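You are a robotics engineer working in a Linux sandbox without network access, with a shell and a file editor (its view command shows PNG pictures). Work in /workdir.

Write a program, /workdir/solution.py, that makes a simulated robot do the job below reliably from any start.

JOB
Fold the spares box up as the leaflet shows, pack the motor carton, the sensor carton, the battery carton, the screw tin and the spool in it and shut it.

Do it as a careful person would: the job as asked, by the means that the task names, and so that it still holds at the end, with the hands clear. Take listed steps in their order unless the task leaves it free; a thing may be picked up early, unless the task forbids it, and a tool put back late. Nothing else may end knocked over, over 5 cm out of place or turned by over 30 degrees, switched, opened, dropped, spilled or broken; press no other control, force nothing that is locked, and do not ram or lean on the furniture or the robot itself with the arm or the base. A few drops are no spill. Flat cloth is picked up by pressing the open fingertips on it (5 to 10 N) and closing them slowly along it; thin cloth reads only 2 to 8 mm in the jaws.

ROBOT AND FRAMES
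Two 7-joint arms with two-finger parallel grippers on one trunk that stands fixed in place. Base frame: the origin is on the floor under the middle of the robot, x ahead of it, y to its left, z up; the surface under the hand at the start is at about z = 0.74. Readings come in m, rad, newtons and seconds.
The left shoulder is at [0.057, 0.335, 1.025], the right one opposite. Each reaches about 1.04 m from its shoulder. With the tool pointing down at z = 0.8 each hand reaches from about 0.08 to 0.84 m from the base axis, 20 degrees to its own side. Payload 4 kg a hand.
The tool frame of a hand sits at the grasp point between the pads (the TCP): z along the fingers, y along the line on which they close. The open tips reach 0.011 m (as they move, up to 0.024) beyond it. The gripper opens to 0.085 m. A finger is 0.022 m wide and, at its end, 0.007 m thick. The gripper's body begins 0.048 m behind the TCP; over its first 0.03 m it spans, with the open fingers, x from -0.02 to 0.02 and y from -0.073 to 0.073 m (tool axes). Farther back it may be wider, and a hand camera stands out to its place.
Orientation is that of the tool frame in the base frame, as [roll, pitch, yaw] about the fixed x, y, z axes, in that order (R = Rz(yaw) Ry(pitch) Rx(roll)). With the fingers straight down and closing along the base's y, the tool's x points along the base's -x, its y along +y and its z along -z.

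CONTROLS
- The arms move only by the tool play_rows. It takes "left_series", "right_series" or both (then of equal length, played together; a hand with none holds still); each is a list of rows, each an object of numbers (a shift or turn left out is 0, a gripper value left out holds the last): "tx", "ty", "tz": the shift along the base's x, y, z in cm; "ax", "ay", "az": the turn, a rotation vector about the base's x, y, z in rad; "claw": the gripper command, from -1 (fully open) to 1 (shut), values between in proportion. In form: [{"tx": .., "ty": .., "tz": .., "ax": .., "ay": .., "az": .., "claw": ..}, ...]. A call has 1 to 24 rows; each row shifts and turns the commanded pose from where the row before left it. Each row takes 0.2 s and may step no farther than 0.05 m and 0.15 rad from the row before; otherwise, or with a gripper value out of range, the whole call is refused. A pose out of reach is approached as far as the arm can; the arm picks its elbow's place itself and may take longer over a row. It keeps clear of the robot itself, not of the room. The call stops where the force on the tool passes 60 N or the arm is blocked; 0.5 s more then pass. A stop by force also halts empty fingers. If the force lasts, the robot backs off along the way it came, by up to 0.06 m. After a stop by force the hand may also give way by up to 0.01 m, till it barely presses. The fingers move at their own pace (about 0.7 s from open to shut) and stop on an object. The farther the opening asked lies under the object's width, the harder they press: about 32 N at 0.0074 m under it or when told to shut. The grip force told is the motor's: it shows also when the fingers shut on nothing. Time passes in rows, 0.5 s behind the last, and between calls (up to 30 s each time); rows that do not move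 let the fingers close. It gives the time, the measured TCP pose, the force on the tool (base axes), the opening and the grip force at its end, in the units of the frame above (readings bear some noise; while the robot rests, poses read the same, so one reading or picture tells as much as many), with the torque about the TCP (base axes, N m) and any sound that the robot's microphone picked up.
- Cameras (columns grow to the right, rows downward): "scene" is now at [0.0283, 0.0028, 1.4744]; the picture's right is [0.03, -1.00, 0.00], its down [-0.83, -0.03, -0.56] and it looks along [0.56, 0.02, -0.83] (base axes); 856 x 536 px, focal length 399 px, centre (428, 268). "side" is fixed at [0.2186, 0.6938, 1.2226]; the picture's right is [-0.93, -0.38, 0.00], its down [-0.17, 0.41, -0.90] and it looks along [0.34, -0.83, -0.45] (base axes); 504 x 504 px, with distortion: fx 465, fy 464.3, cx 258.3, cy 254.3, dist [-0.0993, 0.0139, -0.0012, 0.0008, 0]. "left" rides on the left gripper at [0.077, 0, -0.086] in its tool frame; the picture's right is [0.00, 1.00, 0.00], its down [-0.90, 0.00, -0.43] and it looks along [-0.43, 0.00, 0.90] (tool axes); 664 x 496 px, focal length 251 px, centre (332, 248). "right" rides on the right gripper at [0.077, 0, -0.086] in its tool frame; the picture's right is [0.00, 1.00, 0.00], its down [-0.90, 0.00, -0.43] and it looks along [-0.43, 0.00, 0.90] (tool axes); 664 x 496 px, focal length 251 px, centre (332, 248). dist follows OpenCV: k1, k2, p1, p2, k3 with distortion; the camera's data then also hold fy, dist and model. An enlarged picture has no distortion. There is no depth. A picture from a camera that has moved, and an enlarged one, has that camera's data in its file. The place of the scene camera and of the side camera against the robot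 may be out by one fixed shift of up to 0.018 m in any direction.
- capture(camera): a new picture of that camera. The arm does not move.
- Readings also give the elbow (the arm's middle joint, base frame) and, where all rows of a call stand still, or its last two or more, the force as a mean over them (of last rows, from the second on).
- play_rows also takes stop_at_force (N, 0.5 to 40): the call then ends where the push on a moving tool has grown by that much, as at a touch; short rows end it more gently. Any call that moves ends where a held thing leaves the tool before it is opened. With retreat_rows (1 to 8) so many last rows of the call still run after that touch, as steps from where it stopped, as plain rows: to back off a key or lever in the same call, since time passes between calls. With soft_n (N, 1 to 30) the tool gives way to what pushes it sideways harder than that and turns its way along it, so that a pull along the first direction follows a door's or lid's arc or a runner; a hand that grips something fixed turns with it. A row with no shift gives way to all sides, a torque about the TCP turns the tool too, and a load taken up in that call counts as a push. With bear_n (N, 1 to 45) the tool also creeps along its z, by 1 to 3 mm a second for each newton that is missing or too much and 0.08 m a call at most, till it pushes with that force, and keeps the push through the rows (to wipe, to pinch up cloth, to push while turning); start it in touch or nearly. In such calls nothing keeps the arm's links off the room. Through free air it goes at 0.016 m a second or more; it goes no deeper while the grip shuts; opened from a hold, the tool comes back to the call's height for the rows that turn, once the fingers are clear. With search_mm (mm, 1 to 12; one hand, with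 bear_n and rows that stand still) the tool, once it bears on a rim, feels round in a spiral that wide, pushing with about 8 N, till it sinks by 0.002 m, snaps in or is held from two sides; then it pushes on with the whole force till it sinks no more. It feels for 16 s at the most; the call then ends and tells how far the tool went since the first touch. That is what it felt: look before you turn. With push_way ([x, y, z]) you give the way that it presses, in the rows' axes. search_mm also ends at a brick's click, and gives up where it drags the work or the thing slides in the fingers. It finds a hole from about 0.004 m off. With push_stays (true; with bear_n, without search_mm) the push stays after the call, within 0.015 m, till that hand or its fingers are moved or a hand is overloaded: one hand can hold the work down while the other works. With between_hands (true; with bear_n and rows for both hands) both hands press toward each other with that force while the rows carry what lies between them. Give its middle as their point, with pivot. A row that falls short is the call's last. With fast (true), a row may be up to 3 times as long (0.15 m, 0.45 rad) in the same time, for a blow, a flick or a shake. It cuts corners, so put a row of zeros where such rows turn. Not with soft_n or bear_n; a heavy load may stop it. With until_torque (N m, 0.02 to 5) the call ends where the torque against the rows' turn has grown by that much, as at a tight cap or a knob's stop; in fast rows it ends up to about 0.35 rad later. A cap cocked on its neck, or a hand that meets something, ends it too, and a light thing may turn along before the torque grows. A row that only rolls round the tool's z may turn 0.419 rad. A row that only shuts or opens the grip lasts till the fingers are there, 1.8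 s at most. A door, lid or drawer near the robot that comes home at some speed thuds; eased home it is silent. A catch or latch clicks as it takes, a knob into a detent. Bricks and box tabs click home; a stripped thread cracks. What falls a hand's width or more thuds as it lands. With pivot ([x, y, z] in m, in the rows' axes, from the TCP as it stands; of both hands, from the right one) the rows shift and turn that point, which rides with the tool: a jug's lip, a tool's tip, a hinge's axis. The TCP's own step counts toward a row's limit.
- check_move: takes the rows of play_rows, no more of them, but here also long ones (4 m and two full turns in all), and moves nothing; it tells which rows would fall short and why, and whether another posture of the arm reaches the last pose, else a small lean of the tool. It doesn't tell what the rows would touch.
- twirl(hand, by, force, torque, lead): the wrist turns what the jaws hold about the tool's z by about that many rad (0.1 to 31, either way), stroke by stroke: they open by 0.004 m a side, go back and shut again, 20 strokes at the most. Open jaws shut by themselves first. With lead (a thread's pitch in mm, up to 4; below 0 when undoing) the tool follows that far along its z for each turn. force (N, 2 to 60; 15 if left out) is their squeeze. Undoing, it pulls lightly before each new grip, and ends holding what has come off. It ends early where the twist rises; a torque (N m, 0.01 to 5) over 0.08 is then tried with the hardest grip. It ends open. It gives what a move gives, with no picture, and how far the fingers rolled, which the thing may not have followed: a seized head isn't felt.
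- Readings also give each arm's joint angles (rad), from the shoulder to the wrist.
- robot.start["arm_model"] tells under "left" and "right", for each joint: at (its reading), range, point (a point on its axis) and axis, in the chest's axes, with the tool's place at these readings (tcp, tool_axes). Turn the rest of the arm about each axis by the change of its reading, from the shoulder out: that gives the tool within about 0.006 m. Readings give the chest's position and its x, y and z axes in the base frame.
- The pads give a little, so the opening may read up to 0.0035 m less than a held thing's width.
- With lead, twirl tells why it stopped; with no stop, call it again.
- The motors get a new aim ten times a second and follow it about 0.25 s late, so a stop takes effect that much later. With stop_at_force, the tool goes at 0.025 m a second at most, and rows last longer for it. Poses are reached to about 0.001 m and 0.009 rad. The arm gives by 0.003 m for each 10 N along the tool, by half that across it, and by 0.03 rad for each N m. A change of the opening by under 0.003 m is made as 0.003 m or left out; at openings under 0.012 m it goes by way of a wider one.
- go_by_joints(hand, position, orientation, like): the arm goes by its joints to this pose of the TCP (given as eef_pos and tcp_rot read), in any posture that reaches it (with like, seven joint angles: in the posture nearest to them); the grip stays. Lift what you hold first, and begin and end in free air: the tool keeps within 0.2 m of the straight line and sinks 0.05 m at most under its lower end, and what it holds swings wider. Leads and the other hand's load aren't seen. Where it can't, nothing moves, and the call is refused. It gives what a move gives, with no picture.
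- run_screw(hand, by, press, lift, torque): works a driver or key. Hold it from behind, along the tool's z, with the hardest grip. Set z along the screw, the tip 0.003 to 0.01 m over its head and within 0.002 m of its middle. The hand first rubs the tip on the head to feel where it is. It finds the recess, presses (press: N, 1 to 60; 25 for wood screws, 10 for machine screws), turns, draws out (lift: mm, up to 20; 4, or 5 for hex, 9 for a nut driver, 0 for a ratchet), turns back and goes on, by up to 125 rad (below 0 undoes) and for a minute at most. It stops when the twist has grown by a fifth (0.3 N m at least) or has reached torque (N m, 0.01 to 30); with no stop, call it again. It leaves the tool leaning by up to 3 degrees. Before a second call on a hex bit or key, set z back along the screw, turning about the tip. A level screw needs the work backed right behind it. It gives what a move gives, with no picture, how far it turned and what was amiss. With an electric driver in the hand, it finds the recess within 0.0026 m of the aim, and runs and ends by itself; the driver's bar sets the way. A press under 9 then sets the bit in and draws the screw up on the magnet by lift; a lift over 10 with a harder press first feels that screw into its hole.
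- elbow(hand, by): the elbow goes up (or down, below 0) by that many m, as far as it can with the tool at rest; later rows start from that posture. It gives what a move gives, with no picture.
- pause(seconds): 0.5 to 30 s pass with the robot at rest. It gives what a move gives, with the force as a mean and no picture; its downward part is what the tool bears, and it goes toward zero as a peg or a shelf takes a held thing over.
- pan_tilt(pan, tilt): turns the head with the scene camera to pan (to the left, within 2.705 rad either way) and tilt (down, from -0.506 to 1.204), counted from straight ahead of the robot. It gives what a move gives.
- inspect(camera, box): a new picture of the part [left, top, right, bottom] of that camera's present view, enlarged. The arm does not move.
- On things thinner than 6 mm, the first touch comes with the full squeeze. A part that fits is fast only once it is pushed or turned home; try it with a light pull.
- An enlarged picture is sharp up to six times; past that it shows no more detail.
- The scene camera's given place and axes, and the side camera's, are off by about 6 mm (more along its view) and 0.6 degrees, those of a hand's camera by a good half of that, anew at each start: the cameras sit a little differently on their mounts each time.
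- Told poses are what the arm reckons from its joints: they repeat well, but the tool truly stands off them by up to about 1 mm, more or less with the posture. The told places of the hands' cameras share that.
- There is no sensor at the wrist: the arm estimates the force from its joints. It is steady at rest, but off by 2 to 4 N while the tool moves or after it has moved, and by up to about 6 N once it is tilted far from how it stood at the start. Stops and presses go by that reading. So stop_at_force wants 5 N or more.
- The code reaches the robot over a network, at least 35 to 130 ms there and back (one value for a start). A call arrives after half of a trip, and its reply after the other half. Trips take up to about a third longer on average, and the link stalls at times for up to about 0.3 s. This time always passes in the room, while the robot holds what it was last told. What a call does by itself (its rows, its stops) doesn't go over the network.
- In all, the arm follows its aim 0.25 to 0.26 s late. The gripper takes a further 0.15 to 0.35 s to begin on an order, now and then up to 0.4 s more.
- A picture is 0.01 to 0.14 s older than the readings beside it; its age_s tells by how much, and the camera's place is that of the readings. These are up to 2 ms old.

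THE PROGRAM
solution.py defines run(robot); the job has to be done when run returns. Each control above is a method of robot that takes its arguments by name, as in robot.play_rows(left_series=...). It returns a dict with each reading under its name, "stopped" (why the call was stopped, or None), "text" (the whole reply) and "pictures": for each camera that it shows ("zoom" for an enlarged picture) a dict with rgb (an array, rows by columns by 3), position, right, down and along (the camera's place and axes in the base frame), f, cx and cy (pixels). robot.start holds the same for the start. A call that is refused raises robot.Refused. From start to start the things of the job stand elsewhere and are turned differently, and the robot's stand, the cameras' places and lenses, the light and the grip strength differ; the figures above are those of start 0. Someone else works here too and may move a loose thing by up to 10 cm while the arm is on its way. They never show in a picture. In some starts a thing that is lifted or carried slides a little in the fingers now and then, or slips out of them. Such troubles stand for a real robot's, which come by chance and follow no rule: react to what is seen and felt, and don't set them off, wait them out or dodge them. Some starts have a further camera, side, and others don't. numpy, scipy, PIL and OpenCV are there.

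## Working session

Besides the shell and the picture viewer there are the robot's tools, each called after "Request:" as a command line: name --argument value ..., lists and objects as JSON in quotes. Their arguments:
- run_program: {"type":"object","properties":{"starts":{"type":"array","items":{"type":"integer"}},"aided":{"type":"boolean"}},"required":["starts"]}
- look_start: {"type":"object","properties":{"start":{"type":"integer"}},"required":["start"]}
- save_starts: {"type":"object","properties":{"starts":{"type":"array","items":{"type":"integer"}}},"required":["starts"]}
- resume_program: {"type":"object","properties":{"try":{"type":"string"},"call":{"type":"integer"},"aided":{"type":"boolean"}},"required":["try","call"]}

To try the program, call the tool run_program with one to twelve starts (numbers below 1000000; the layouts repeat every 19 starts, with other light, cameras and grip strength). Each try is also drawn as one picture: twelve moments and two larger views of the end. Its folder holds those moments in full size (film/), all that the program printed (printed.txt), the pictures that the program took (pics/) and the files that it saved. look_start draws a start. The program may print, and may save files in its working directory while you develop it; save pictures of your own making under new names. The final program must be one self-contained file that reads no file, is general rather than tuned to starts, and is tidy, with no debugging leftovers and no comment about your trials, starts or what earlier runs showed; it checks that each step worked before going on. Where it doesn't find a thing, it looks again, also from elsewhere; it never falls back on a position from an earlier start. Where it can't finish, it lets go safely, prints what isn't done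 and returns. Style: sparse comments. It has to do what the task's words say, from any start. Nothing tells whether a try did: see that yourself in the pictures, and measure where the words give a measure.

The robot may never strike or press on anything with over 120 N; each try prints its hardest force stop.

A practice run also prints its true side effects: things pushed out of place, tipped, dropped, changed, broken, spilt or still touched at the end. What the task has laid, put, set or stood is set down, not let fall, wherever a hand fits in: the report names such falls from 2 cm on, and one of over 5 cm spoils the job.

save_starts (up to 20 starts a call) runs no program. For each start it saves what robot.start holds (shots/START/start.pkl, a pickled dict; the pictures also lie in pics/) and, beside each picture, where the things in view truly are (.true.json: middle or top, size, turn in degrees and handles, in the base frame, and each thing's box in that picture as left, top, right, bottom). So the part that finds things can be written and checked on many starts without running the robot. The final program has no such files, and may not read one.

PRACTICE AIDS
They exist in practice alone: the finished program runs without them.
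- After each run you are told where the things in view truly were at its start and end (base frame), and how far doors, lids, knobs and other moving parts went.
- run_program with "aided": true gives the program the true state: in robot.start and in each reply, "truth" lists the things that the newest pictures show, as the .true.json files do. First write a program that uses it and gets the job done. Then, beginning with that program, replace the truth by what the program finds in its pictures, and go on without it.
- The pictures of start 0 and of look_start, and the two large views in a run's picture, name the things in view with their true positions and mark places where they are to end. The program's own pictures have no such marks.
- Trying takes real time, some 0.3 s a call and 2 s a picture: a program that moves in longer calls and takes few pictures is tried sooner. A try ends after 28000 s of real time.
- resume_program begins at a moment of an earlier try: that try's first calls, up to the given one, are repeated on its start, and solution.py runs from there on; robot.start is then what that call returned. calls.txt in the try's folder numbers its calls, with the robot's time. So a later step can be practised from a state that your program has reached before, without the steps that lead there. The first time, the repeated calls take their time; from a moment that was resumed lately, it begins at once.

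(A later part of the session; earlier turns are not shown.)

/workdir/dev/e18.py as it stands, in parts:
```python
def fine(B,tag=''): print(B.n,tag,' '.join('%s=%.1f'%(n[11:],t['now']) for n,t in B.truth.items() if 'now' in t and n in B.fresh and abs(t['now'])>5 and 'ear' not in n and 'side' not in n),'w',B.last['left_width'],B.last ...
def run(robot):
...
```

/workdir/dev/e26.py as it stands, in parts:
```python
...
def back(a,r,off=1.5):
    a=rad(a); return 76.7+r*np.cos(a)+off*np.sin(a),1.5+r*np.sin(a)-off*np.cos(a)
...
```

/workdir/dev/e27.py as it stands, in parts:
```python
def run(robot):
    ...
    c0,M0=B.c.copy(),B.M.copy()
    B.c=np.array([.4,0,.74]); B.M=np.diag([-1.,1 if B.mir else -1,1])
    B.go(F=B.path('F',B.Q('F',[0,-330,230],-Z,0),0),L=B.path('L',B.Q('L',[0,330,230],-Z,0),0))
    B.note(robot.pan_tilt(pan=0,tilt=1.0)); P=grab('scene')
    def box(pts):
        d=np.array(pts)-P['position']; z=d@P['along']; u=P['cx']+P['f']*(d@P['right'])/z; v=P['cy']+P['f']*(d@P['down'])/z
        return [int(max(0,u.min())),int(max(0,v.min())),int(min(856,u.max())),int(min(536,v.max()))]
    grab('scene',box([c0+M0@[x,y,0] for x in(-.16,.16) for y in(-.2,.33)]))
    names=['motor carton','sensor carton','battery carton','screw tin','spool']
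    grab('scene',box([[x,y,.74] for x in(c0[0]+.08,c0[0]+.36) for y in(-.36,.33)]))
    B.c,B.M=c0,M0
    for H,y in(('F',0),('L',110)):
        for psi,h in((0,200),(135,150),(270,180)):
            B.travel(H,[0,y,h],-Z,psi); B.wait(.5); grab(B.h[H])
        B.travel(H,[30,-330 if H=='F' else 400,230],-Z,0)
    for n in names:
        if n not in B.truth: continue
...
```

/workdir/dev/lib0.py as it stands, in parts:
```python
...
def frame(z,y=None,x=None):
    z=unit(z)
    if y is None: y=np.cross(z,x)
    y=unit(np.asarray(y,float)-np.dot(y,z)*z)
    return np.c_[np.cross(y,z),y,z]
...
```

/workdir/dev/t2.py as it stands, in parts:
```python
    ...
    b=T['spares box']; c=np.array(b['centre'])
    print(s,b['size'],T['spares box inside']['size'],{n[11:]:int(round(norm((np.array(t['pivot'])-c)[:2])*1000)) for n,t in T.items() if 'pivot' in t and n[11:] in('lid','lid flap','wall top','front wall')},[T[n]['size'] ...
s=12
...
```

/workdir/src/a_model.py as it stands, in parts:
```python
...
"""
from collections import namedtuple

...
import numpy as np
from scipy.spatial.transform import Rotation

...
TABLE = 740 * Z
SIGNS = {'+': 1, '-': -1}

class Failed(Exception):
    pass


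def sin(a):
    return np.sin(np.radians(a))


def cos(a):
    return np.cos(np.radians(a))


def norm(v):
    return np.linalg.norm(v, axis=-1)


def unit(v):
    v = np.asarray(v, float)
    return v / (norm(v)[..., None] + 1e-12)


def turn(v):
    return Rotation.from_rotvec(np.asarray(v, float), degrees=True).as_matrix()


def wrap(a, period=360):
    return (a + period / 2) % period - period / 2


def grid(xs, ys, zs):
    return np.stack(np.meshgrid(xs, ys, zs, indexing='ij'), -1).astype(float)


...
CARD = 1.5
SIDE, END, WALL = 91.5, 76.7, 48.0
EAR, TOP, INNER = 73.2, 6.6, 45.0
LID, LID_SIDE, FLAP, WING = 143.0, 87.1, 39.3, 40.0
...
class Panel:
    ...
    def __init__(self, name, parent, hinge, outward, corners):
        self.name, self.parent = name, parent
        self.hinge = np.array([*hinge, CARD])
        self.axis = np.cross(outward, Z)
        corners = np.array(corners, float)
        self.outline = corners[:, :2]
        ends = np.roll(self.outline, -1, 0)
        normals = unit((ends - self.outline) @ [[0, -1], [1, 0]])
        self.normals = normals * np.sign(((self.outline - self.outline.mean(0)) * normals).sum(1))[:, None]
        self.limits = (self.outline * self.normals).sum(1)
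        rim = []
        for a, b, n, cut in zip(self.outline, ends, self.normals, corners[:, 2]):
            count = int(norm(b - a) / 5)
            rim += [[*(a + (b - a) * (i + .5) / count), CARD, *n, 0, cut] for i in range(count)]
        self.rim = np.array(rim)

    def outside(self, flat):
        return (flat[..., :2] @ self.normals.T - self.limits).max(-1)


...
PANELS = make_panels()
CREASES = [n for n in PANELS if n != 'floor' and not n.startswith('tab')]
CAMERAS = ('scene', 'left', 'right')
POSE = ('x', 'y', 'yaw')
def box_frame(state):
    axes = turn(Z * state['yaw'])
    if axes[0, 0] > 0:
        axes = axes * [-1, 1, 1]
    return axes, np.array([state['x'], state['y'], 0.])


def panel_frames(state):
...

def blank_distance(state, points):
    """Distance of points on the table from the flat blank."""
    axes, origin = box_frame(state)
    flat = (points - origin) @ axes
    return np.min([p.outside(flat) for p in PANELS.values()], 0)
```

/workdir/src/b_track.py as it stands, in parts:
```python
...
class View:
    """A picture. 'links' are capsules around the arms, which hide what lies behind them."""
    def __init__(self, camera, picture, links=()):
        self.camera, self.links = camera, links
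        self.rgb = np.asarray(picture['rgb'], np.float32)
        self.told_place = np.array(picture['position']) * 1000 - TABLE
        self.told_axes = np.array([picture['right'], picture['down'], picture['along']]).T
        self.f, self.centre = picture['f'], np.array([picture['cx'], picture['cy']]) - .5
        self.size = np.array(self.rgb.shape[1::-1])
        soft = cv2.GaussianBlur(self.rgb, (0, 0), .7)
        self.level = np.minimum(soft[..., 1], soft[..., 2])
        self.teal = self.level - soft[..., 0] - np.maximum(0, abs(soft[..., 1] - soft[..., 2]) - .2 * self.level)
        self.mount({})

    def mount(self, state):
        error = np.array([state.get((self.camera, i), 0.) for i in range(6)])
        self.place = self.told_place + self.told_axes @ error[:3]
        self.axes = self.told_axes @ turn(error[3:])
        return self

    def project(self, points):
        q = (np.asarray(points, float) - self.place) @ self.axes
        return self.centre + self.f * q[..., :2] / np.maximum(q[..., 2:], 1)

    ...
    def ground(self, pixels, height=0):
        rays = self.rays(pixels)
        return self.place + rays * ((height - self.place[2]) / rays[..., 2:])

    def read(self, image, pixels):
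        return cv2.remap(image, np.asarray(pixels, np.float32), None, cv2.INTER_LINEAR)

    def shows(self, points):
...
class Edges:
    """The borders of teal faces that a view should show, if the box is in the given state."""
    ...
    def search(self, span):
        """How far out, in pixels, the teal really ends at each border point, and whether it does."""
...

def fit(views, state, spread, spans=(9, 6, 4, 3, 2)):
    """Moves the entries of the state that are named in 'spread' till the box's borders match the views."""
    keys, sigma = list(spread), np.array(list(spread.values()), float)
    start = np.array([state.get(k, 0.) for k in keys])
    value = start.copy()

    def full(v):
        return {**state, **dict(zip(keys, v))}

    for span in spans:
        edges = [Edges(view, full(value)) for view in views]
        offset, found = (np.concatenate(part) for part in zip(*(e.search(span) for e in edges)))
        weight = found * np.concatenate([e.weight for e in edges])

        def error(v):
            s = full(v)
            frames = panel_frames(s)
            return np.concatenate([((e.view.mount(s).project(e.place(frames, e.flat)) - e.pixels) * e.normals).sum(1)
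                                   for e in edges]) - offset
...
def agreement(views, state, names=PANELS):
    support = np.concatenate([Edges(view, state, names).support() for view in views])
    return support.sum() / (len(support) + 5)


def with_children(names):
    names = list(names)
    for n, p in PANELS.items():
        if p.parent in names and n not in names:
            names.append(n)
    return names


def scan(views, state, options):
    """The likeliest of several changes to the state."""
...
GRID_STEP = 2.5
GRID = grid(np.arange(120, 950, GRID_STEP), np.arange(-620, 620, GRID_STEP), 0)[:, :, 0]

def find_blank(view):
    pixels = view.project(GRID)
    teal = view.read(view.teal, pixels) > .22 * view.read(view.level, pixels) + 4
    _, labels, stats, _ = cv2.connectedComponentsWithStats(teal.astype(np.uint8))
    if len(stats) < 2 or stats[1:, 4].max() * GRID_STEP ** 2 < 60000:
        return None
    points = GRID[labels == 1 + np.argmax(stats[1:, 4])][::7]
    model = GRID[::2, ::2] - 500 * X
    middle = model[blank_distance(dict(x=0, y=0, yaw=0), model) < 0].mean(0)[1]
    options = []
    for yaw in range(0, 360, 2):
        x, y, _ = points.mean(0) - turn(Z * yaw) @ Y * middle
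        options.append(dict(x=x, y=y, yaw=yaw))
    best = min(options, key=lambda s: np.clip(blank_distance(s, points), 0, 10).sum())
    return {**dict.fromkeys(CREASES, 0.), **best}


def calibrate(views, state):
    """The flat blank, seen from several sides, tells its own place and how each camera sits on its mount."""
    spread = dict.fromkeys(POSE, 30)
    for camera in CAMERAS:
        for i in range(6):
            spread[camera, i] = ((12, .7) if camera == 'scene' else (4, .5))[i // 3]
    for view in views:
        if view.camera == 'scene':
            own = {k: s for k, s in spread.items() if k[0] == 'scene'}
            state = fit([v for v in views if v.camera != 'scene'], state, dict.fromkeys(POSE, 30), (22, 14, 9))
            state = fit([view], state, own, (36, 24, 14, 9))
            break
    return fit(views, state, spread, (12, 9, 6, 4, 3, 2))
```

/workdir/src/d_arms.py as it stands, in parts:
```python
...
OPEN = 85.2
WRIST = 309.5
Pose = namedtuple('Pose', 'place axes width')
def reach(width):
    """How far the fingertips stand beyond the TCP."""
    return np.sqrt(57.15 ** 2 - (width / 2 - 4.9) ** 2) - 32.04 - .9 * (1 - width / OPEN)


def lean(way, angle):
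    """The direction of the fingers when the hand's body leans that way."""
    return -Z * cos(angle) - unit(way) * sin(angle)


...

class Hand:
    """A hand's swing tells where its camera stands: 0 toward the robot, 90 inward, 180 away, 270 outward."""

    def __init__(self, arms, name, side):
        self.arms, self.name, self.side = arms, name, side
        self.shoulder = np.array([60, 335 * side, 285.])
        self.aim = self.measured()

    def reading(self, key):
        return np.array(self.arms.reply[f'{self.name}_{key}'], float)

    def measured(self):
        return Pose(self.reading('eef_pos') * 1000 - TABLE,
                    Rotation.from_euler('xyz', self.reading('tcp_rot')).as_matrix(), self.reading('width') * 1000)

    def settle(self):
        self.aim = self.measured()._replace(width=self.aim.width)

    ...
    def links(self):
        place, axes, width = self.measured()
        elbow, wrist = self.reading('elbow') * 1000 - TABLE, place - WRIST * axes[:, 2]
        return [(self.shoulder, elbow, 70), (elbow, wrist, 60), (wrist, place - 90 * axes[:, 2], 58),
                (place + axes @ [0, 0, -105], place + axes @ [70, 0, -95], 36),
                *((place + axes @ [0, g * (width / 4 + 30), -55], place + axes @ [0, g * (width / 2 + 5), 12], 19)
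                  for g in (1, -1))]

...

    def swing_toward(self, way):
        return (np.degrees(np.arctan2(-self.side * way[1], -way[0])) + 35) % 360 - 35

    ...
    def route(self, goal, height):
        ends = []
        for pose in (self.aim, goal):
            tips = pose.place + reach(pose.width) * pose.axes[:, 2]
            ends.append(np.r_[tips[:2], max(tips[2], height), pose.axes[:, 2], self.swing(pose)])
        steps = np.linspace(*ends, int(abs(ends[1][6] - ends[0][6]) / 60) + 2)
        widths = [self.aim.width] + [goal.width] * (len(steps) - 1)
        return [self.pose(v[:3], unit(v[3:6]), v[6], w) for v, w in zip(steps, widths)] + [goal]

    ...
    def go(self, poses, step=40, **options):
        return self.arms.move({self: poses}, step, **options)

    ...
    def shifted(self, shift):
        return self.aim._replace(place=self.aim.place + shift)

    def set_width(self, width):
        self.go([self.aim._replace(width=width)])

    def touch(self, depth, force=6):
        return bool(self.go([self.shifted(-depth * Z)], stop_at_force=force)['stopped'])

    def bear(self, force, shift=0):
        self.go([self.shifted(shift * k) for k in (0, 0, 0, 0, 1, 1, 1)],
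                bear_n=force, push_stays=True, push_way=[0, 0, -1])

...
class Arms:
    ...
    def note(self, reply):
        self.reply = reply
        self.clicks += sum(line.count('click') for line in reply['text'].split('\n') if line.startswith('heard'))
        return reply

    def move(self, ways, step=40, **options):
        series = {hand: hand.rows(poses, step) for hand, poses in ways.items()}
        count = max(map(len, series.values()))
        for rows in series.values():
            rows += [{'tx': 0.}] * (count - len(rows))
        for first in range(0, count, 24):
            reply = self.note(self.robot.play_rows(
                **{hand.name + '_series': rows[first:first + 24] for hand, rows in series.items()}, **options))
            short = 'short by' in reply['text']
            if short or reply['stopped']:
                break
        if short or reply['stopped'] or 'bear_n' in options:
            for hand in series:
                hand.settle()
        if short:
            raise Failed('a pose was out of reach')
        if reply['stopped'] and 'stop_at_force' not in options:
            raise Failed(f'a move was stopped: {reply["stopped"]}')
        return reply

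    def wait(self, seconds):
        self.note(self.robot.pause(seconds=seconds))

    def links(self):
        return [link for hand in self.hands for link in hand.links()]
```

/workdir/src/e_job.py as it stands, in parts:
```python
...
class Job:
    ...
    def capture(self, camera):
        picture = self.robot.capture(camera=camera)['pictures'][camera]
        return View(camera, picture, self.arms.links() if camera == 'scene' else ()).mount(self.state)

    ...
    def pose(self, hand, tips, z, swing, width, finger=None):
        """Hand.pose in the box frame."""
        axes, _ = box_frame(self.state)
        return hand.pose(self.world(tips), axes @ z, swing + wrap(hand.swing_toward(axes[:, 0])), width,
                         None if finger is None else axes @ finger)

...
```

```bash
cd /workdir; cat > src/c_things.py <<'EOF'
# ---------------------------------------------------------------- seeing the spares and the table

def ramp(value, low, high):
    return np.clip((value - low) / (high - low), 0, 1)


def tint(high, low):
    """How much the channels 'high' all exceed the channels 'low', in log units."""
    return lambda logs: np.min([logs[..., a] - logs[..., b] for a, b in zip(high, low)], 0)


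class Spare:
    """Each spare has a label on top, inside a rim. 'slot' is its place on the box's floor."""

    def __init__(self, name, size, label, colour, slot):
        self.name, self.colour, self.slot = name, colour, np.array([*slot, 2 * CARD])
        self.length, self.width, self.height = size
        self.round = self.length == self.width
        self.place, self.yaw, self.packed = None, 0, False
        if self.round:
            self.normals = np.array([[cos(a), sin(a), 0] for a in range(0, 360, 6)])
            self.border = self.normals * label[0] / 2
        else:
            sides = [(g * n, n @ [*label, 0] / 2, t, t @ [*label, 0] / 2 - 2)
                     for n, t in ((X, Y), (Y, X)) for g in (1, -1)]
            self.border = np.concatenate([n * d + np.linspace(-t * e, t * e, 15) for n, d, t, e in sides])
            self.normals = np.repeat([n for n, *_ in sides], 15, 0)

    def features(self, rgb):
        """For a picture at 1 mm a pixel: how much each pixel looks like the label, and like the rim."""
        logs = np.log(rgb + 15)
        light = logs.mean(-1)
        plain = 1 - ramp(np.ptp(logs - np.median(logs - light[..., None], (0, 1)).clip(-.2, .2), axis=-1), .15, .4)
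        if self.colour is None:
            groove = cv2.morphologyEx(light, cv2.MORPH_BLACKHAT, np.ones((7, 7)))
            bright = ramp(light - cv2.dilate(light, np.ones((15, 15))), -.2, -.08)
            return plain * bright * (1 - ramp(groove, .02, .1)), plain * ramp(groove, .03, .12)
        strength = self.colour(logs)
        if self.round:
            return ramp(strength, .3, .8), ramp(-strength, -.7, -.25) * ramp(-light, -4.9, -4.4)
        strength = strength / np.maximum(cv2.dilate(strength, np.ones((9, 9))), .3)
        return ramp(-strength, -.7, -.3) * ramp(light, 4.2, 4.7), ramp(strength, .3, .7)

    def rings(self, yaw):
        return [(self.border + d * self.normals) @ turn(Z * yaw).T for d in (-1.8, 1.3)]

    def match(self, view, middle, span):
        """The best match of the label within 'span' of 'middle': score, place, yaw."""
        half = int(span) + 40
        steps = np.arange(-half, half + 1)
        points = grid(steps, steps, 0)[:, :, 0] + middle + self.height * Z
        maps = [m.astype(np.float32) for m in self.features(view.read(view.rgb, view.project(points)))]
        options = []
        for yaw in [0] if self.round else range(0, 180, 4):
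            total = 1
            for image, ring in zip(maps, self.rings(yaw)):
                kernel = np.zeros((71, 71), np.float32)
                np.add.at(kernel, tuple(np.rint(ring[:, :2] + 35).astype(int).T), 1 / len(ring))
                total = total * cv2.filter2D(image, -1, kernel)[40:-40, 40:-40]
            options.append((total.max(), *np.add(np.unravel_index(total.argmax(), total.shape), 40), yaw))
        _, i, j, yaw = max(options)
        spots = grid(i + np.arange(-1.5, 1.6, .25), j + np.arange(-1.5, 1.6, .25), 0).reshape(-1, 1, 3)
        yaws = [0] if self.round else yaw + np.arange(-4, 4.1, .5)
        scores = np.array([np.prod([view.read(image, (spots + ring)[..., 1::-1]).mean(1)
                                    for image, ring in zip(maps, self.rings(a))], 0) for a in yaws])
        weights = np.maximum(scores - .95 * scores.max(), 0) + 1e-12
        spot = np.average(spots[:, 0], 0, weights.sum(0))
        return scores.max(), middle + spot - [half, half, 0], np.average(yaws, 0, weights.sum(1))

    def footprint(self, place, yaw):
        if self.round:
            return place + self.normals * self.width / 2
        edge = grid(np.linspace(-.5, .5, 7) * self.length, np.linspace(-.5, .5, 4) * self.width, 0)
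        return place + edge.reshape(-1, 3) @ turn(Z * yaw).T


def make_spares():
    return [Spare('motor carton', (62, 28, 20), (56.5, 23), tint((0, 1), (2, 2)), (38, -27)),
            Spare('sensor carton', (52, 30, 18), (47, 25), tint((0, 2), (1, 1)), (-50, 29)),
            Spare('battery carton', (56, 34, 17), (51, 29), tint((1, 2), (0, 1)), (-42, -24)),
            Spare('screw tin', (38, 38, 17), (32.5,), None, (57, 28)),
            Spare('spool', (42, 42, 18), (31.5,), tint((0, 0), (1, 2)), (7, 33))]


def table_edge(view):
    """Where the table's front edge lies along x."""
    light = np.log(view.read(view.rgb, view.project(GRID)).mean(-1) + 15)
    middle = abs(GRID[0, :, 1]) < 350
    rise = np.median((light[4:] - light[:-4])[:, middle], 1)[:120]
    return GRID[2 + int(np.argmax(rise)), 0, 0]


def clutter(view):
    """The cells of GRID where the view shows anything but bare table."""
    logs = np.log(view.read(view.rgb, view.project(GRID)) + 15)
    light = cv2.GaussianBlur(logs.mean(-1), (0, 0), .8)
    hue = cv2.GaussianBlur(logs - logs.mean(-1, keepdims=True), (0, 0), 1)
    work = (abs(GRID[..., 1]) < 350) & (abs(GRID[..., 0] - 600) < 200)
    unusual = norm(hue - np.median(hue[work], 0)) > .2
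    unusual |= light < np.median(light[work]) - .7
    unusual |= cv2.morphologyEx(light, cv2.MORPH_GRADIENT, np.ones((3, 3))) > .12
    return unusual


EOF
cat > dev/tv.py <<'EOF'
import pickle,glob,sys,time,os
exec(''.join(open(f).read() for f in sorted(glob.glob('/workdir/src/[a-e]_*.py'))))
np.set_printoptions(suppress=True,precision=2,linewidth=200)
def draw(view,state,k=1):
    e=Edges(view,state); off,found=e.search(3); im=cv2.resize(view.rgb.astype(np.uint8),None,fx=k,fy=k,interpolation=cv2.INTER_CUBIC)
    for p,o,f in zip(e.pixels,off,found):
        q=((p+.5)*k-.5).round().astype(int); cv2.circle(im,tuple(map(int,q)),1,(255,255,0) if f and abs(o)<1 else (255,0,0),-1)
    return im
def V(P,st=None): return View(P['camera'],P,P['links']).mount(st or {})
def show(rows): 
    rows=[np.hstack(r) if isinstance(r,list) else r for r in rows]; w=max(r.shape[1] for r in rows)
    cv2.imwrite('/workdir/pics/m.png',np.vstack([np.pad(r,((0,0),(0,w-r.shape[1]),(0,0))) for r in rows]).astype(np.uint8)[...,::-1])
EOF
cat > dev/t4.py <<'EOF'
exec(open('/workdir/dev/tv.py').read())
for f in sorted(glob.glob('runs/03[78]_start*/data.pkl')):
    D=pickle.load(open(f,'rb')); st=D['state']; out=[]; t=time.time()
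    for sp in make_spares():
        T=D['truth'][sp.name]; c=np.array(T['centre'])*[1000,1000,0]
        R=[sp.match(V(P,st),np.array([660,y,0.]),170) for P,y in zip(D['tiles'],(-260,0,260))]
        s,p,a=max(R,key=lambda r:r[0]); other=max([r[0] for r in R if norm(r[1]-c)>10]+[0])
        out.append('%.2f/%.2f %4.1f %4.1f %4.1f'%(s,other,*(p-c)[:2],0 if sp.round else wrap(a-T['yaw'],180)))
    print(f[9:17],' | '.join(out),table_edge(V(D['overview'],st)),'%.0f'%(time.time()-t))
for s in(1,3,12,16):
    D=pickle.load(open(f'runs/036_start{s}/data.pkl','rb')); st=pickle.load(open(f'runs/036_start{s}/st.pkl','rb')); out=[]
    for sp,P in zip(make_spares(),D['views'][9:]):
        T=D['truth'][sp.name]; c=np.array(T['centre'])*[1000,1000,0]
        sc,p,a=sp.match(View(P['name'],P).mount(st),c+[7,5,0],110)
        out.append('%.2f %4.1f %4.1f %4.1f'%(sc,*(p-c)[:2],0 if sp.round else wrap(a-T['yaw'],180)))
    print(s,' | '.join(out))
EOF
python3 dev/t4.py
```

```text
start0/d 0.95/0.16 -3.0  2.3  1.0 | 0.98/0.32 -4.7  1.1  0.6 | 0.97/0.37 -2.3  3.5  0.7 | 0.66/0.28 -0.1  2.5  0.0 | 0.90/0.00  1.1  2.6  0.0 267.5 8
start1/d 1.00/0.22 -1.2  0.6  0.2 | 0.99/0.25 -1.1 -0.0  0.1 | 0.97/0.44 -0.3  1.0  0.1 | 0.56/0.33 -1.1  1.4  0.0 | 0.91/0.04  0.7  1.4  0.0 220.0 9
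start2/d 0.95/0.24 -5.4  0.1  0.6 | 0.96/0.31 -3.5  1.1  0.9 | 0.96/0.00 -1.0  1.9  0.0 | 0.62/0.22 -1.8  1.1  0.0 | 0.86/0.00 -1.5  2.6  0.0 325.0 8
start3/d 0.95/0.31 -1.6  0.1 -0.6 | 0.98/0.33 -1.0 -1.4 -0.4 | 0.94/0.37 -1.0 -2.3 -0.4 | 0.96/0.21 -1.9  0.8  0.0 | 0.78/0.46 -1.9 -0.0  0.0 365.0 9
start4/d 0.98/0.37 -1.7  0.5 -0.2 | 0.96/0.25 -1.6 -0.3  0.1 | 0.94/0.25 -1.1  1.3  0.5 | 0.84/0.35  0.6  1.6  0.0 | 0.85/0.00  1.6  2.0  0.0 222.5 9
start5/d 0.96/0.28 -2.7  0.3  0.2 | 0.97/0.25 -2.1  2.3  0.7 | 0.96/0.00 -0.2  2.9 -0.1 | 0.80/0.35 -0.7  2.2  0.0 | 0.83/0.21 -0.8  2.2  0.0 222.5 8
start7/d 0.99/0.23 -1.2 -1.3 -0.5 | 0.96/0.32 -2.3 -1.5 -0.3 | 0.94/0.34 -1.6 -1.5  0.0 | 0.90/0.33 -2.4 -0.1  0.0 | 0.87/0.00 -2.8  1.1  0.0 325.0 8
start8/d 0.97/0.05 -1.6  0.1  0.1 | 0.96/0.31 -2.0  0.8  1.1 | 0.93/0.27 -1.6  1.8  0.5 | 0.97/0.34  0.7  2.5  0.0 | 0.82/0.00  2.8  1.6  0.0 275.0 9
start9/d 0.98/0.31 -0.3 -3.3 -0.4 | 0.98/0.16 -2.3 -2.1 -0.2 | 0.93/0.00 -0.6 -1.8 -0.0 | 0.82/0.24 -3.0 -1.6  0.0 | 0.83/0.03 -5.8 -0.7  0.0 272.5 9
1 0.96 -0.9 -0.2  0.2 | 0.41 -0.7 -0.6 -0.5 | 0.58  0.3 -0.4  0.4 | 0.44 -0.3  0.3  0.0 | 0.65  0.7 -0.2  0.0
3 0.94 -0.9 -1.1 -0.7 | 0.55 -0.6 -1.0 -0.5 | 0.65 -0.2 -1.5 -0.1 | 0.56 -0.9  1.1  0.0 | 0.47 -3.3 -0.0  0.0
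12 0.95 -0.9  1.0 -0.9 | 0.98 -1.4  0.9 -0.2 | 0.29 -2.2 -0.7  0.3 | 0.49 -1.2 -0.6  0.0 | 0.51 -2.9 -1.1  0.0
16 0.96 -0.6  0.5  0.0 | 0.82 -1.1  1.0 -0.7 | 0.82 -0.5  0.4 -0.9 | 0.79 -0.7 -0.6  0.0 | 0.77  0.1 -1.5  0.0
```

```bash
cd /workdir; cat > dev/t5.py <<'EOF'
exec(open('/workdir/dev/tv.py').read())
spread = dict.fromkeys(POSE, 30)
for camera in CAMERAS:
    for i in range(6): spread[camera, i] = ((12, .7) if camera == 'scene' else (4, .5))[i // 3]
for s in (9,2,0):
    D=pickle.load(open(f'runs/037_start{s}/data.pkl','rb')); st=D['state']; vs=[V(P) for P in D['views']]
    print(D['truth']['spares box']['centre'],D['truth']['spares box']['yaw'])
    for it in range(2):
        print([round(float(st[k]),2) for k in POSE],np.array([agreement([v],st) for v in vs]))
        for c in CAMERAS: print('   ',c,np.array([st[c,i] for i in range(6)]))
        for v in vs[1:]:
            s2=fit([v],st,dict.fromkeys(POSE,30),(6,4,3,2)); print('     ',v.camera,np.array([s2[k]-st[k] for k in POSE]),round(agreement([v],s2),2))
        st=fit(vs,st,spread,(9,6,4,4,3,3,2,2))
        if it==0 and s!=9: break
EOF
python3 dev/t5.py
```

```text
[0.44, -0.064, 0.741] -163.0
[439.06, -62.4, 196.68] [0.87 0.68 0.58 0.47 0.89 0.87 0.77]
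    scene [ 9.13 -6.89  2.88  0.05  0.73  0.79]
    left [ 1.19 -0.12  1.24  0.   -0.49  0.81]
    right [ 1.37  0.61 -3.56 -0.26  0.05  0.68]
      left [ 0.12 -0.36 -0.01] 0.68
      left [ 0.42 -0.93 -0.07] 0.59
      left [ 0.74 -1.45 -0.01] 0.57
      right [-0.01  0.04  0.03] 0.9
      right [-0.21  0.14  0.03] 0.88
      right [-0.29 -0.96  0.11] 0.82
[439.1, -62.46, 196.6] [0.86 0.62 0.61 0.49 0.9  0.87 0.79]
    scene [ 8.22 -6.7   3.08  0.07  0.8   0.86]
    left [ 1.83 -0.19  1.39 -0.02 -0.6   0.86]
    right [ 1.35  0.75 -3.59 -0.22  0.02  0.77]
      left [ 0.07 -0.22 -0.01] 0.65
      left [ 0.18 -0.6  -0.05] 0.7
      left [ 0.66 -1.55 -0.03] 0.56
      right [ 0.08  0.15 -0.  ] 0.9
      right [-0.18  0.31  0.02] 0.87
      right [-0.14 -0.88  0.1 ] 0.82
[0.499, -0.05, 0.741] 156.0
[497.81, -50.41, 156.79] [0.88 0.84 0.75 0.72 0.86 0.88 0.88]
    scene [-7.86  2.42  9.    0.32 -0.45 -0.8 ]
    left [ 0.16 -1.57  5.12 -0.29  0.21 -0.49]
    right [ 0.67 -1.91 -0.93 -0.01  0.37 -0.61]
      left [ 0.31  0.91 -0.03] 0.88
      left [0.26 0.86 0.04] 0.81
      left [0.76 2.02 0.02] 0.82
      right [-0.24 -0.67  0.  ] 0.89
      right [-0.08 -0.39  0.01] 0.88
      right [-0.1  -0.08  0.02] 0.88
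[0.458, 0.016, 0.741] 162.0
[457.56, 16.42, 162.44] [0.89 0.93 0.87 0.78 0.77 0.89 0.81]
    scene [-6.23 -3.67 -0.85  0.2  -0.26 -0.12]
    left [ 0.27 -0.29  1.39 -0.04  0.46 -0.85]
    right [-1.85  2.92 -3.31 -0.01  0.47 -0.32]
      left [ 0.04  0.54 -0.08] 0.95
      left [0.01 0.25 0.02] 0.86
      left [ 0.41  1.52 -0.01] 0.86
      right [-0.5  -1.68 -0.  ] 0.87
      right [-0.08 -0.49  0.01] 0.9
      right [-0.21 -0.8   0.04] 0.85
```

```bash
cd /workdir; python3 - <<'EOF'
s=open('src/b_track.py').read()
s=s.replace("        self.camera, self.links = camera, links\n","        self.camera, self.links, self.mounts = camera, links, [camera]\n")
s=s.replace("error = np.array([state.get((self.camera, i), 0.) for i in range(6)])","error = np.array([sum(state.get((m, i), 0.) for m in self.mounts) for i in range(6)])")
a=s.index("def calibrate")
s=s[:a]+'''def calibrate(scene, hand_views, state):
    """The flat blank, seen from several sides, tells its own place and how each camera sits on its mount."""
    def mount(name, shift, angle):
        return {(name, i): angle if i > 2 else shift for i in range(6)}

    pose = dict.fromkeys(POSE, 30)
    state = fit(hand_views, state, pose, (22, 14, 9))
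    state = fit([scene], state, mount('scene', 12, .45), (36, 24, 14, 9))
    spread = {**pose, **mount('scene', 12, .45), **mount('left', 3, .25), **mount('right', 3, .25)}
    for number, view in enumerate(hand_views):
        view.mounts = [view.camera, number]
        spread.update(mount(number, .6, .08))
    return fit([scene, *hand_views], state, spread, (12, 9, 6, 4, 3, 2))


'''
s=s.replace('''def fit(views, state, spread, spans=(9, 6, 4, 3, 2)):
    """Moves the entries of the state that are named in 'spread' till the box's borders match the views."""
    keys, sigma = list(spread), np.array(list(spread.values()), float)
    start = np.array([state.get(k, 0.) for k in keys])
    value = start.copy()
''','''def fit(views, state, spread, spans=(9, 6, 4, 3, 2), names=PANELS):
    """Moves the entries of the state that are named in 'spread' till the box's borders match the views."""
    keys, sigma = list(spread), np.array(list(spread.values()), float)
    value = np.array([state.get(k, 0.) for k in keys])
    start = value * [isinstance(k, str) for k in keys]
''').replace("edges = [Edges(view, full(value)) for view in views]","edges = [Edges(view, full(value), names) for view in views]")
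open('src/b_track.py','w').write(s)
EOF
cat > dev/t5.py <<'EOF'
exec(open('/workdir/dev/tv.py').read())
for f in sorted(glob.glob(sys.argv[1])):
    D=pickle.load(open(f,'rb')); vs=[V(P) for P in D['views']]; t=time.time()
    st=calibrate(vs[0],vs[1:],find_blank(V(D['overview']))); b=D['truth']['spares box']; out=[]
    for sp in make_spares():
        c=np.array(D['truth'][sp.name]['centre'])*[1000,1000,0]
        s,p,a=sp.match(V(D['tiles'][int(np.clip(round(c[1]/260),-1,1))+1],st),c,12); out+=list((p-c)[:2])
    print(f[9:17],np.array([st['x']-b['centre'][0]*1000,st['y']-b['centre'][1]*1000,wrap(st['yaw']-b['yaw'])]),'%.2f'%min(agreement([v],st) for v in vs),np.round(out,1),'%.0f'%(time.time()-t))
    D['state']=st; pickle.dump(D,open(f,'wb'))
EOF
python3 dev/t5.py 'runs/037_start*/data.pkl'
```

```text
start0/d [-0.03  0.2  -0.01] 0.85 [-1.9  0.4 -2.8 -0.5 -2.1  1.6 -0.2  1.   0.2  1.2] 2
start1/d [ 0.   -0.5   0.52] 0.86 [-1.1 -0.3 -0.8 -1.1 -0.5  0.1 -0.8  0.   0.3  0.5] 2
start2/d [-0.54 -0.13  0.35] 0.76 [-2.4 -1.2 -2.2 -0.3 -0.9  0.8 -1.4 -0.6 -1.5  0.8] 2
start3/d [0.59 0.98 0.04] 0.85 [-1.7  0.5 -1.5 -0.9 -1.5 -1.8 -1.3  1.2 -1.6  0.6] 2
start4/d [0.05 0.86 0.76] 0.85 [-2.1  0.8 -2.  -0.1 -1.2  1.6  0.9  1.8  2.2  2.1] 1
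start5/d [-0.62  0.16  0.32] 0.85 [-1.9 -0.5 -2.2  1.3 -1.2  2.  -1.3  1.4 -1.1  1.2] 1
start7/d [-1.01 -0.76  0.1 ] 0.85 [-1.3 -0.7 -2.1 -0.6 -1.7 -0.7 -1.8  0.6 -1.8  1.5] 2
start8/d [ 0.98  0.47 -0.21] 0.79 [ 0.1 -0.5 -0.6 -0.3 -1.1  0.5 -0.1  1.1  1.1  0.8] 2
start9/d [-1.04  0.99  0.25] 0.58 [-2.4 -1.2 -2.9 -0.6 -2.3 -1.  -2.6 -0.1 -3.   1. ] 2
```

```bash
cd /workdir; cat > dev/t6.py <<'EOF'
exec(open('/workdir/dev/tv.py').read())
ims=[]
for s in(0,1,3,4,7,9):
    D=pickle.load(open(f'runs/037_start{s}/data.pkl','rb')); v=V(D['overview'],D['state'])
    im=v.read(v.rgb,v.project(GRID)); m=clutter(v); im[m]=im[m]*.6+[100,0,0]; im[~v.shows(GRID)]*=.4; ims.append(im[::-1,::-1])
show([ims[:3],ims[3:]])
EOF
python3 dev/t6.py
```

```text
(no output)
```

View /workdir/pics/m.png

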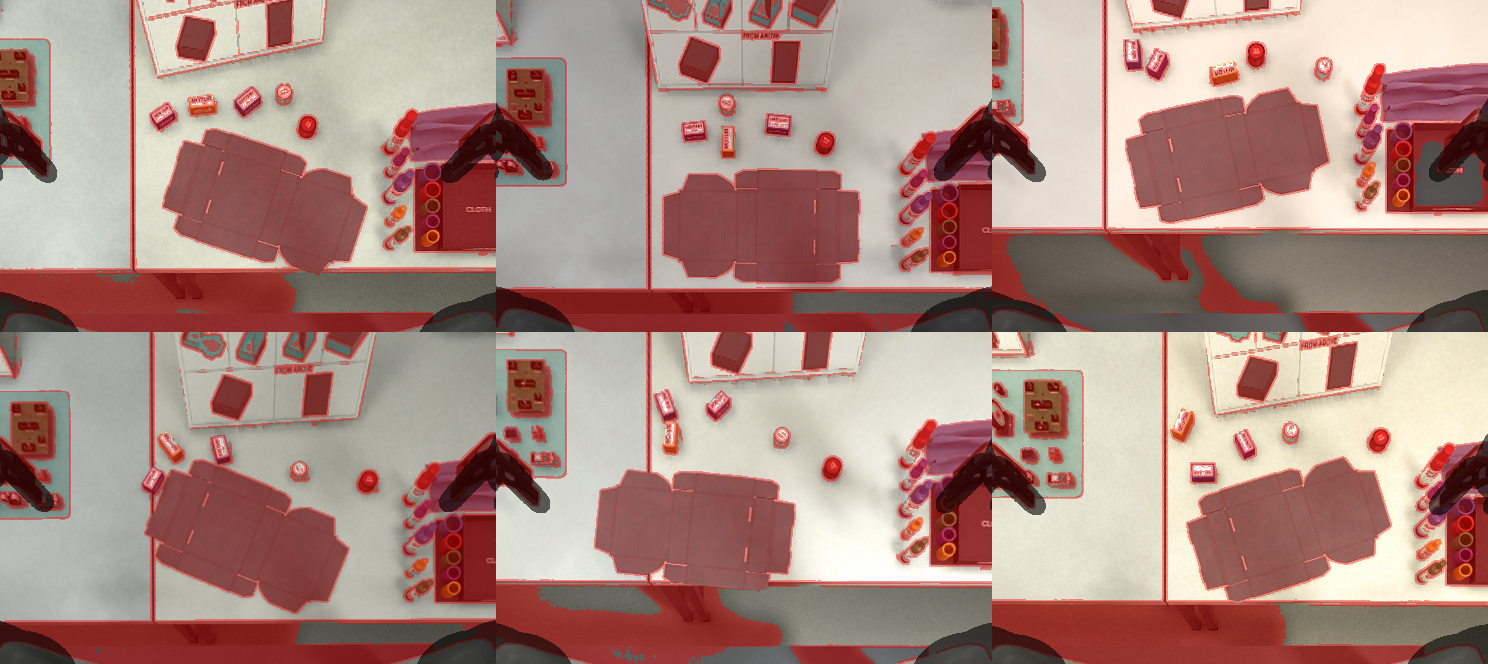

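```bash
cd /workdir; python3 - <<'EOF'
s=open('src/a_model.py').read()
s=s.replace("from scipy.spatial.transform import Rotation","from scipy.spatial import cKDTree\nfrom scipy.spatial.transform import Rotation")
s=s.replace("        self.hinge = np.array([*hinge, CARD])\n","        self.hinge, self.outward = np.array([*hinge, CARD]), outward\n")
s=s.replace('''def blank_distance(state, points):
    """Distance of points on the table from the flat blank."""
    axes, origin = box_frame(state)
    flat = (points - origin) @ axes
    return np.min([p.outside(flat) for p in PANELS.values()], 0)
''','''def in_box(state, points):
    axes, origin = box_frame(state)
    return (points - origin) @ axes


def blank_distance(state, points):
    flat = in_box(state, points)
    return np.min([p.outside(flat) for p in PANELS.values()], 0)


def card_points(state):
    return np.concatenate([origin + PANELS[n].points @ axes.T for n, (axes, origin) in panel_frames(state).items()])
''')
s=s.replace("        self.rim = np.array(rim)\n","        self.rim = np.array(rim)\n        inside = grid(np.arange(-140, 140, 10), np.arange(-180, 310, 10), CARD).reshape(-1, 3)\n        self.points = np.r_[self.rim[:, :3], inside[self.outside(inside) < 0]]\n")
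open('src/a_model.py','w').write(s)

s=open('src/b_track.py').read()
a=s.index("def find_blank"); b=s.index("def calibrate")
s=s[:a]+'''def silhouette(view, shapes):
    """The cells of GRID that convex shapes cover or hide in the view."""
    mask = np.zeros(GRID.shape[:2], np.uint8)
    for corners in shapes:
        cells = (view.ground(view.project(corners)) - GRID[0, 0])[:, 1::-1] / GRID_STEP
        cv2.fillConvexPoly(mask, cv2.convexHull(np.rint(cells).astype(np.int32)), 1)
    return mask > 0


def box_shapes(state):
    return [origin + PANELS[n].outline @ axes[:, :2].T for n, (axes, origin) in panel_frames(state).items()]


def find_box(view, state, yaws):
    pixels = view.project(GRID)
    teal = view.read(view.teal, pixels) > .22 * view.read(view.level, pixels) + 4
    contours = cv2.findContours(teal.astype(np.uint8), cv2.RETR_EXTERNAL, cv2.CHAIN_APPROX_SIMPLE)[0]
    outline = max(contours, key=cv2.contourArea, default=None)
    if outline is None or cv2.contourArea(outline) * GRID_STEP ** 2 < 20000:
        raise Failed('the box is not in view')
    teal = cv2.drawContours(np.zeros(teal.shape, np.uint8), [outline], 0, 1, -1) > 0
    middle, options = GRID[teal].mean(0), []
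    for yaw in yaws:
        option = {**state, 'x': middle[0], 'y': middle[1], 'yaw': yaw}
        for _ in range(3):
            model = silhouette(view, box_shapes(option))
            option['x'], option['y'], _ = [option['x'], option['y'], 0] + middle - GRID[model].mean(0)
        options.append(((model ^ teal).sum(), option))
    return min(options, key=lambda o: o[0])[1]


'''+s[b:]
open('src/b_track.py','w').write(s)

s=open('src/c_things.py').read()
s=s.replace("return ramp(-strength, -.7, -.3) * ramp(light, 4.2, 4.7), ramp(strength, .3, .7)","return ramp(-strength, -.6, -.25) * ramp(light, 4.2, 4.7), ramp(strength, .2, .55)")
s=s.replace('''    def footprint(self, place, yaw):
        if self.round:
            return place + self.normals * self.width / 2
        edge = grid(np.linspace(-.5, .5, 7) * self.length, np.linspace(-.5, .5, 4) * self.width, 0)
        return place + edge.reshape(-1, 3) @ turn(Z * yaw).T
''','''    def points(self):
        if self.round:
            foot = self.normals[::3] * self.width / 2
        else:
            foot = grid(np.linspace(-.5, .5, 9) * self.length, np.linspace(-.5, .5, 5) * self.width, 0).reshape(-1, 3)
        foot = self.place + foot @ turn(Z * self.yaw).T
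        return np.r_[foot, foot + self.height * Z]
''')
a=s.index("def table_edge")
s=s[:a]+'''def morph(mask, operation, rows, columns):
    return cv2.morphologyEx(mask.astype(np.uint8), operation, np.ones((rows, columns))) > 0


def free_distance(taken):
    return cv2.distanceTransform((~taken).astype(np.uint8), cv2.DIST_L2, 5) * GRID_STEP


class Table:
    """The table's front edge, the joints between its tops, and what stands on it apart from the known shapes."""

    def __init__(self, view, shapes):
        logs = np.log(view.read(view.rgb, view.project(GRID)) + 15)
        light = cv2.GaussianBlur(logs.mean(-1), (0, 0), .8)
        hue = cv2.GaussianBlur(logs - logs.mean(-1, keepdims=True), (0, 0), 1)
        middle = abs(GRID[0, :, 1]) < 350
        self.edge = GRID[2 + np.argmax(np.median((light[4:124] - light[:120])[:, middle], 1)), 0, 0]
        known = morph(silhouette(view, shapes), cv2.MORPH_DILATE, 9, 9)
        self.top = (GRID[..., 0] > self.edge + 10) & view.shows(GRID)
        bare = middle & (GRID[..., 0] < 800) & self.top & ~known
        marked = (norm(hue - np.median(hue[bare], 0)) > .2) | (light < np.median(light[bare]) - .7)
        marked |= cv2.morphologyEx(light, cv2.MORPH_GRADIENT, np.ones((3, 3))) > .12
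        marked &= self.top & ~known
        thin = marked & ~morph(marked, cv2.MORPH_OPEN, 1, 9)
        seam = thin.sum(0) > .5 * (self.top & ~known).sum(0) + 10
        self.seams = GRID[0, seam, 1]
        marked &= ~morph(seam[None], cv2.MORPH_DILATE, 1, 7)
        _, labels, stats, _ = cv2.connectedComponentsWithStats(marked.astype(np.uint8))
        self.taken = morph(marked & (stats[labels, 4] > 40), cv2.MORPH_CLOSE, 15, 15)
        border = GRID[self.taken & ~morph(self.taken, cv2.MORPH_ERODE, 3, 3)][::2]
        self.points = np.concatenate([border + Z * z for z in range(10, 111, 20)])


'''
open('src/c_things.py','w').write(s)

s=open('src/d_arms.py').read()
s=s.replace('''class Hand:''','''def clearance(poses, obstacles):
    """The least gap between the gripper, taken as a few balls, and a tree of points."""
    gaps = []
    for place, axes, width in poses:
        end = reach(width)
        balls = [(0, 0, -70, 42), (0, 0, -130, 55), (0, 0, -200, 55), (70, 0, -90, 32)]
        for g in (1, -1):
            balls += [(5, g * (width / 2 + 6), end - 7, 7), (-5, g * (width / 2 + 6), end - 7, 7),
                      (0, g * (width / 2 + 6), end - 24, 11), (0, g * (width / 2 + 9), end - 46, 14),
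                      (0, g * (width / 4 + 32), -45, 20)]
        balls = np.array(balls)
        gaps.append((obstacles.query(place + balls[:, :3] @ axes.T)[0] - balls[:, 3]).min())
    return min(gaps)


class Hand:''')
s=s.replace('''    def swing_toward(self, way):''','''    def reaches(self, pose):
        return 275 < norm(pose.place - WRIST * pose.axes[:, 2] - self.shoulder) < 715

    def swing_toward(self, way):''')
s=s.replace("steps = np.linspace(*ends, int(abs(ends[1][6] - ends[0][6]) / 60) + 2)","steps = np.linspace(*ends, int(max(abs(ends[1][6] - ends[0][6]) / 8, norm(ends[1][:3] - ends[0][:3]) / 46)) + 2)")
s=s.replace("raise Failed('a pose was out of reach')","raise Failed(next(line for line in reply['text'].split('\\n') if 'short by' in line))")
s=s.replace('''    def touch(self, depth, force=6):
        return bool(self.go([self.shifted(-depth * Z)], stop_at_force=force)['stopped'])
''','''    def touch(self, depth, force=6):
        if not self.go([self.shifted(-depth * Z)], stop_at_force=force)['stopped']:
            raise Failed('nothing was felt under the hand')
''')
open('src/d_arms.py','w').write(s)
EOF
cat > src/e_cell.py <<'EOF'
# ---------------------------------------------------------------- looking and handling

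EASY_JOINTS = [-.5, .55, -1.05, 1.5, .48, 1.37, 2.55]
SQUEEZE = 3.5
Grasp = namedtuple('Grasp', 'hand z swing width')


class Cell:
    def __init__(self, robot):
        self.robot, self.arms, self.spares = robot, Arms(robot), make_spares()
        self.state = dict.fromkeys(CREASES, 0.)
        self.table = None

    # ---- moving

    def world(self, points):
        axes, origin = box_frame(self.state)
        return origin + np.asarray(points, float) @ axes.T

    def pose(self, hand, tips, z, swing, width, finger=None):
        """Hand.pose in the box frame."""
        axes, _ = box_frame(self.state)
        return hand.pose(self.world(tips), axes @ z, swing + wrap(hand.swing_toward(axes[:, 0])), width,
                         None if finger is None else axes @ finger)

    def obstacles(self, without=None):
        return cKDTree(np.concatenate([self.table.points, card_points(self.state), *(
            s.points() for s in self.spares if s is not without and s.place is not None)]))

    def route(self, hand, goal, load=None):
        """The lowest way that passes clear over the box and all else."""
        if self.table:
            obstacles = self.obstacles(load)
            for height in range(80 if load else 110, 230, 30):
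                route = hand.route(goal, height)
                if clearance(route[:-1], obstacles) > 22:
                    return route
        return hand.route(goal, 230)

    def travel(self, hand, goal, load=None):
        hand.go(self.route(hand, goal, load), 48)

    def park(self, *hands, swing=None):
        ways = {}
        for hand in hands or self.arms.hands:
            hand.settle()
            ways[hand] = self.route(hand, hand.pose(np.array([400, 420 * hand.side, 230]), -Z,
                                                    hand.swing(hand.aim) if swing is None else swing, hand.aim.width))
        self.arms.move(ways, 48)

    def unwind(self):
        """Parks both arms in their usual posture."""
        self.park(swing=0)
        for hand in self.arms.hands:
            if abs(hand.reading('joint angles') - EASY_JOINTS).max() > 1:
                self.arms.note(self.robot.go_by_joints(
                    hand=hand.name, position=hand.reading('eef_pos').tolist(),
                    orientation=hand.reading('tcp_rot').tolist(), like=EASY_JOINTS))
                hand.settle()

    def back_off(self):
        for hand in self.arms.hands:
            hand.settle()
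            if hand.aim.width < hand.measured().width - 1:
                hand.set_width(min(OPEN, hand.measured().width + 8))
            if hand.tips()[2] < 200:
                hand.rise(60)
        self.unwind()

    # ---- looking

    def capture(self, camera):
        self.arms.wait(.5)
        picture = self.robot.capture(camera=camera)['pictures'][camera]
        return View(camera, picture, self.arms.links() if camera == 'scene' else ()).mount(self.state)

    def zoom(self, points, margin=0):
        pixels = self.overview.mount(self.state).project(np.reshape(points, (-1, 3)))
        box = np.clip([pixels.min(0) - margin, pixels.max(0) + margin], 0, self.overview.size).astype(int)
        picture = self.robot.inspect(camera='scene', box=box.ravel().tolist())['pictures']['zoom']
        return View('scene', picture, self.arms.links()).mount(self.state)

    def survey(self):
        self.unwind()
        self.arms.note(self.robot.pan_tilt(pan=0, tilt=1.0))
        self.overview = self.capture('scene')
        self.state = find_box(self.overview, self.state, range(0, 360, 3))
        self.F, self.L = self.arms.hands[::-1] if box_frame(self.state)[0][1, 1] > 0 else self.arms.hands
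        scene, views = self.zoom(card_points(self.state), 12), []
        x, y, _ = np.clip(self.world(65 * Y), [410, -80, 0], [500, 80, 0])
        for hand in self.arms.hands:
            for dx, dy, z, swing in ((-90, 100, 170, 0), (0, -40, 150, 90), (60, 120, 190, 180), (0, 220, 160, 270)):
                hand.travel(hand.pose(np.array([x + dx, y + dy * hand.side, z]), -Z, swing, OPEN))
                views.append(self.capture(hand.name))
            self.park(hand, swing=0)
        self.state = calibrate(scene, views, self.state)
        if agreement([scene, *views], self.state) < .5:
            raise Failed('the pictures of the blank do not agree')
        self.find(self.spares)
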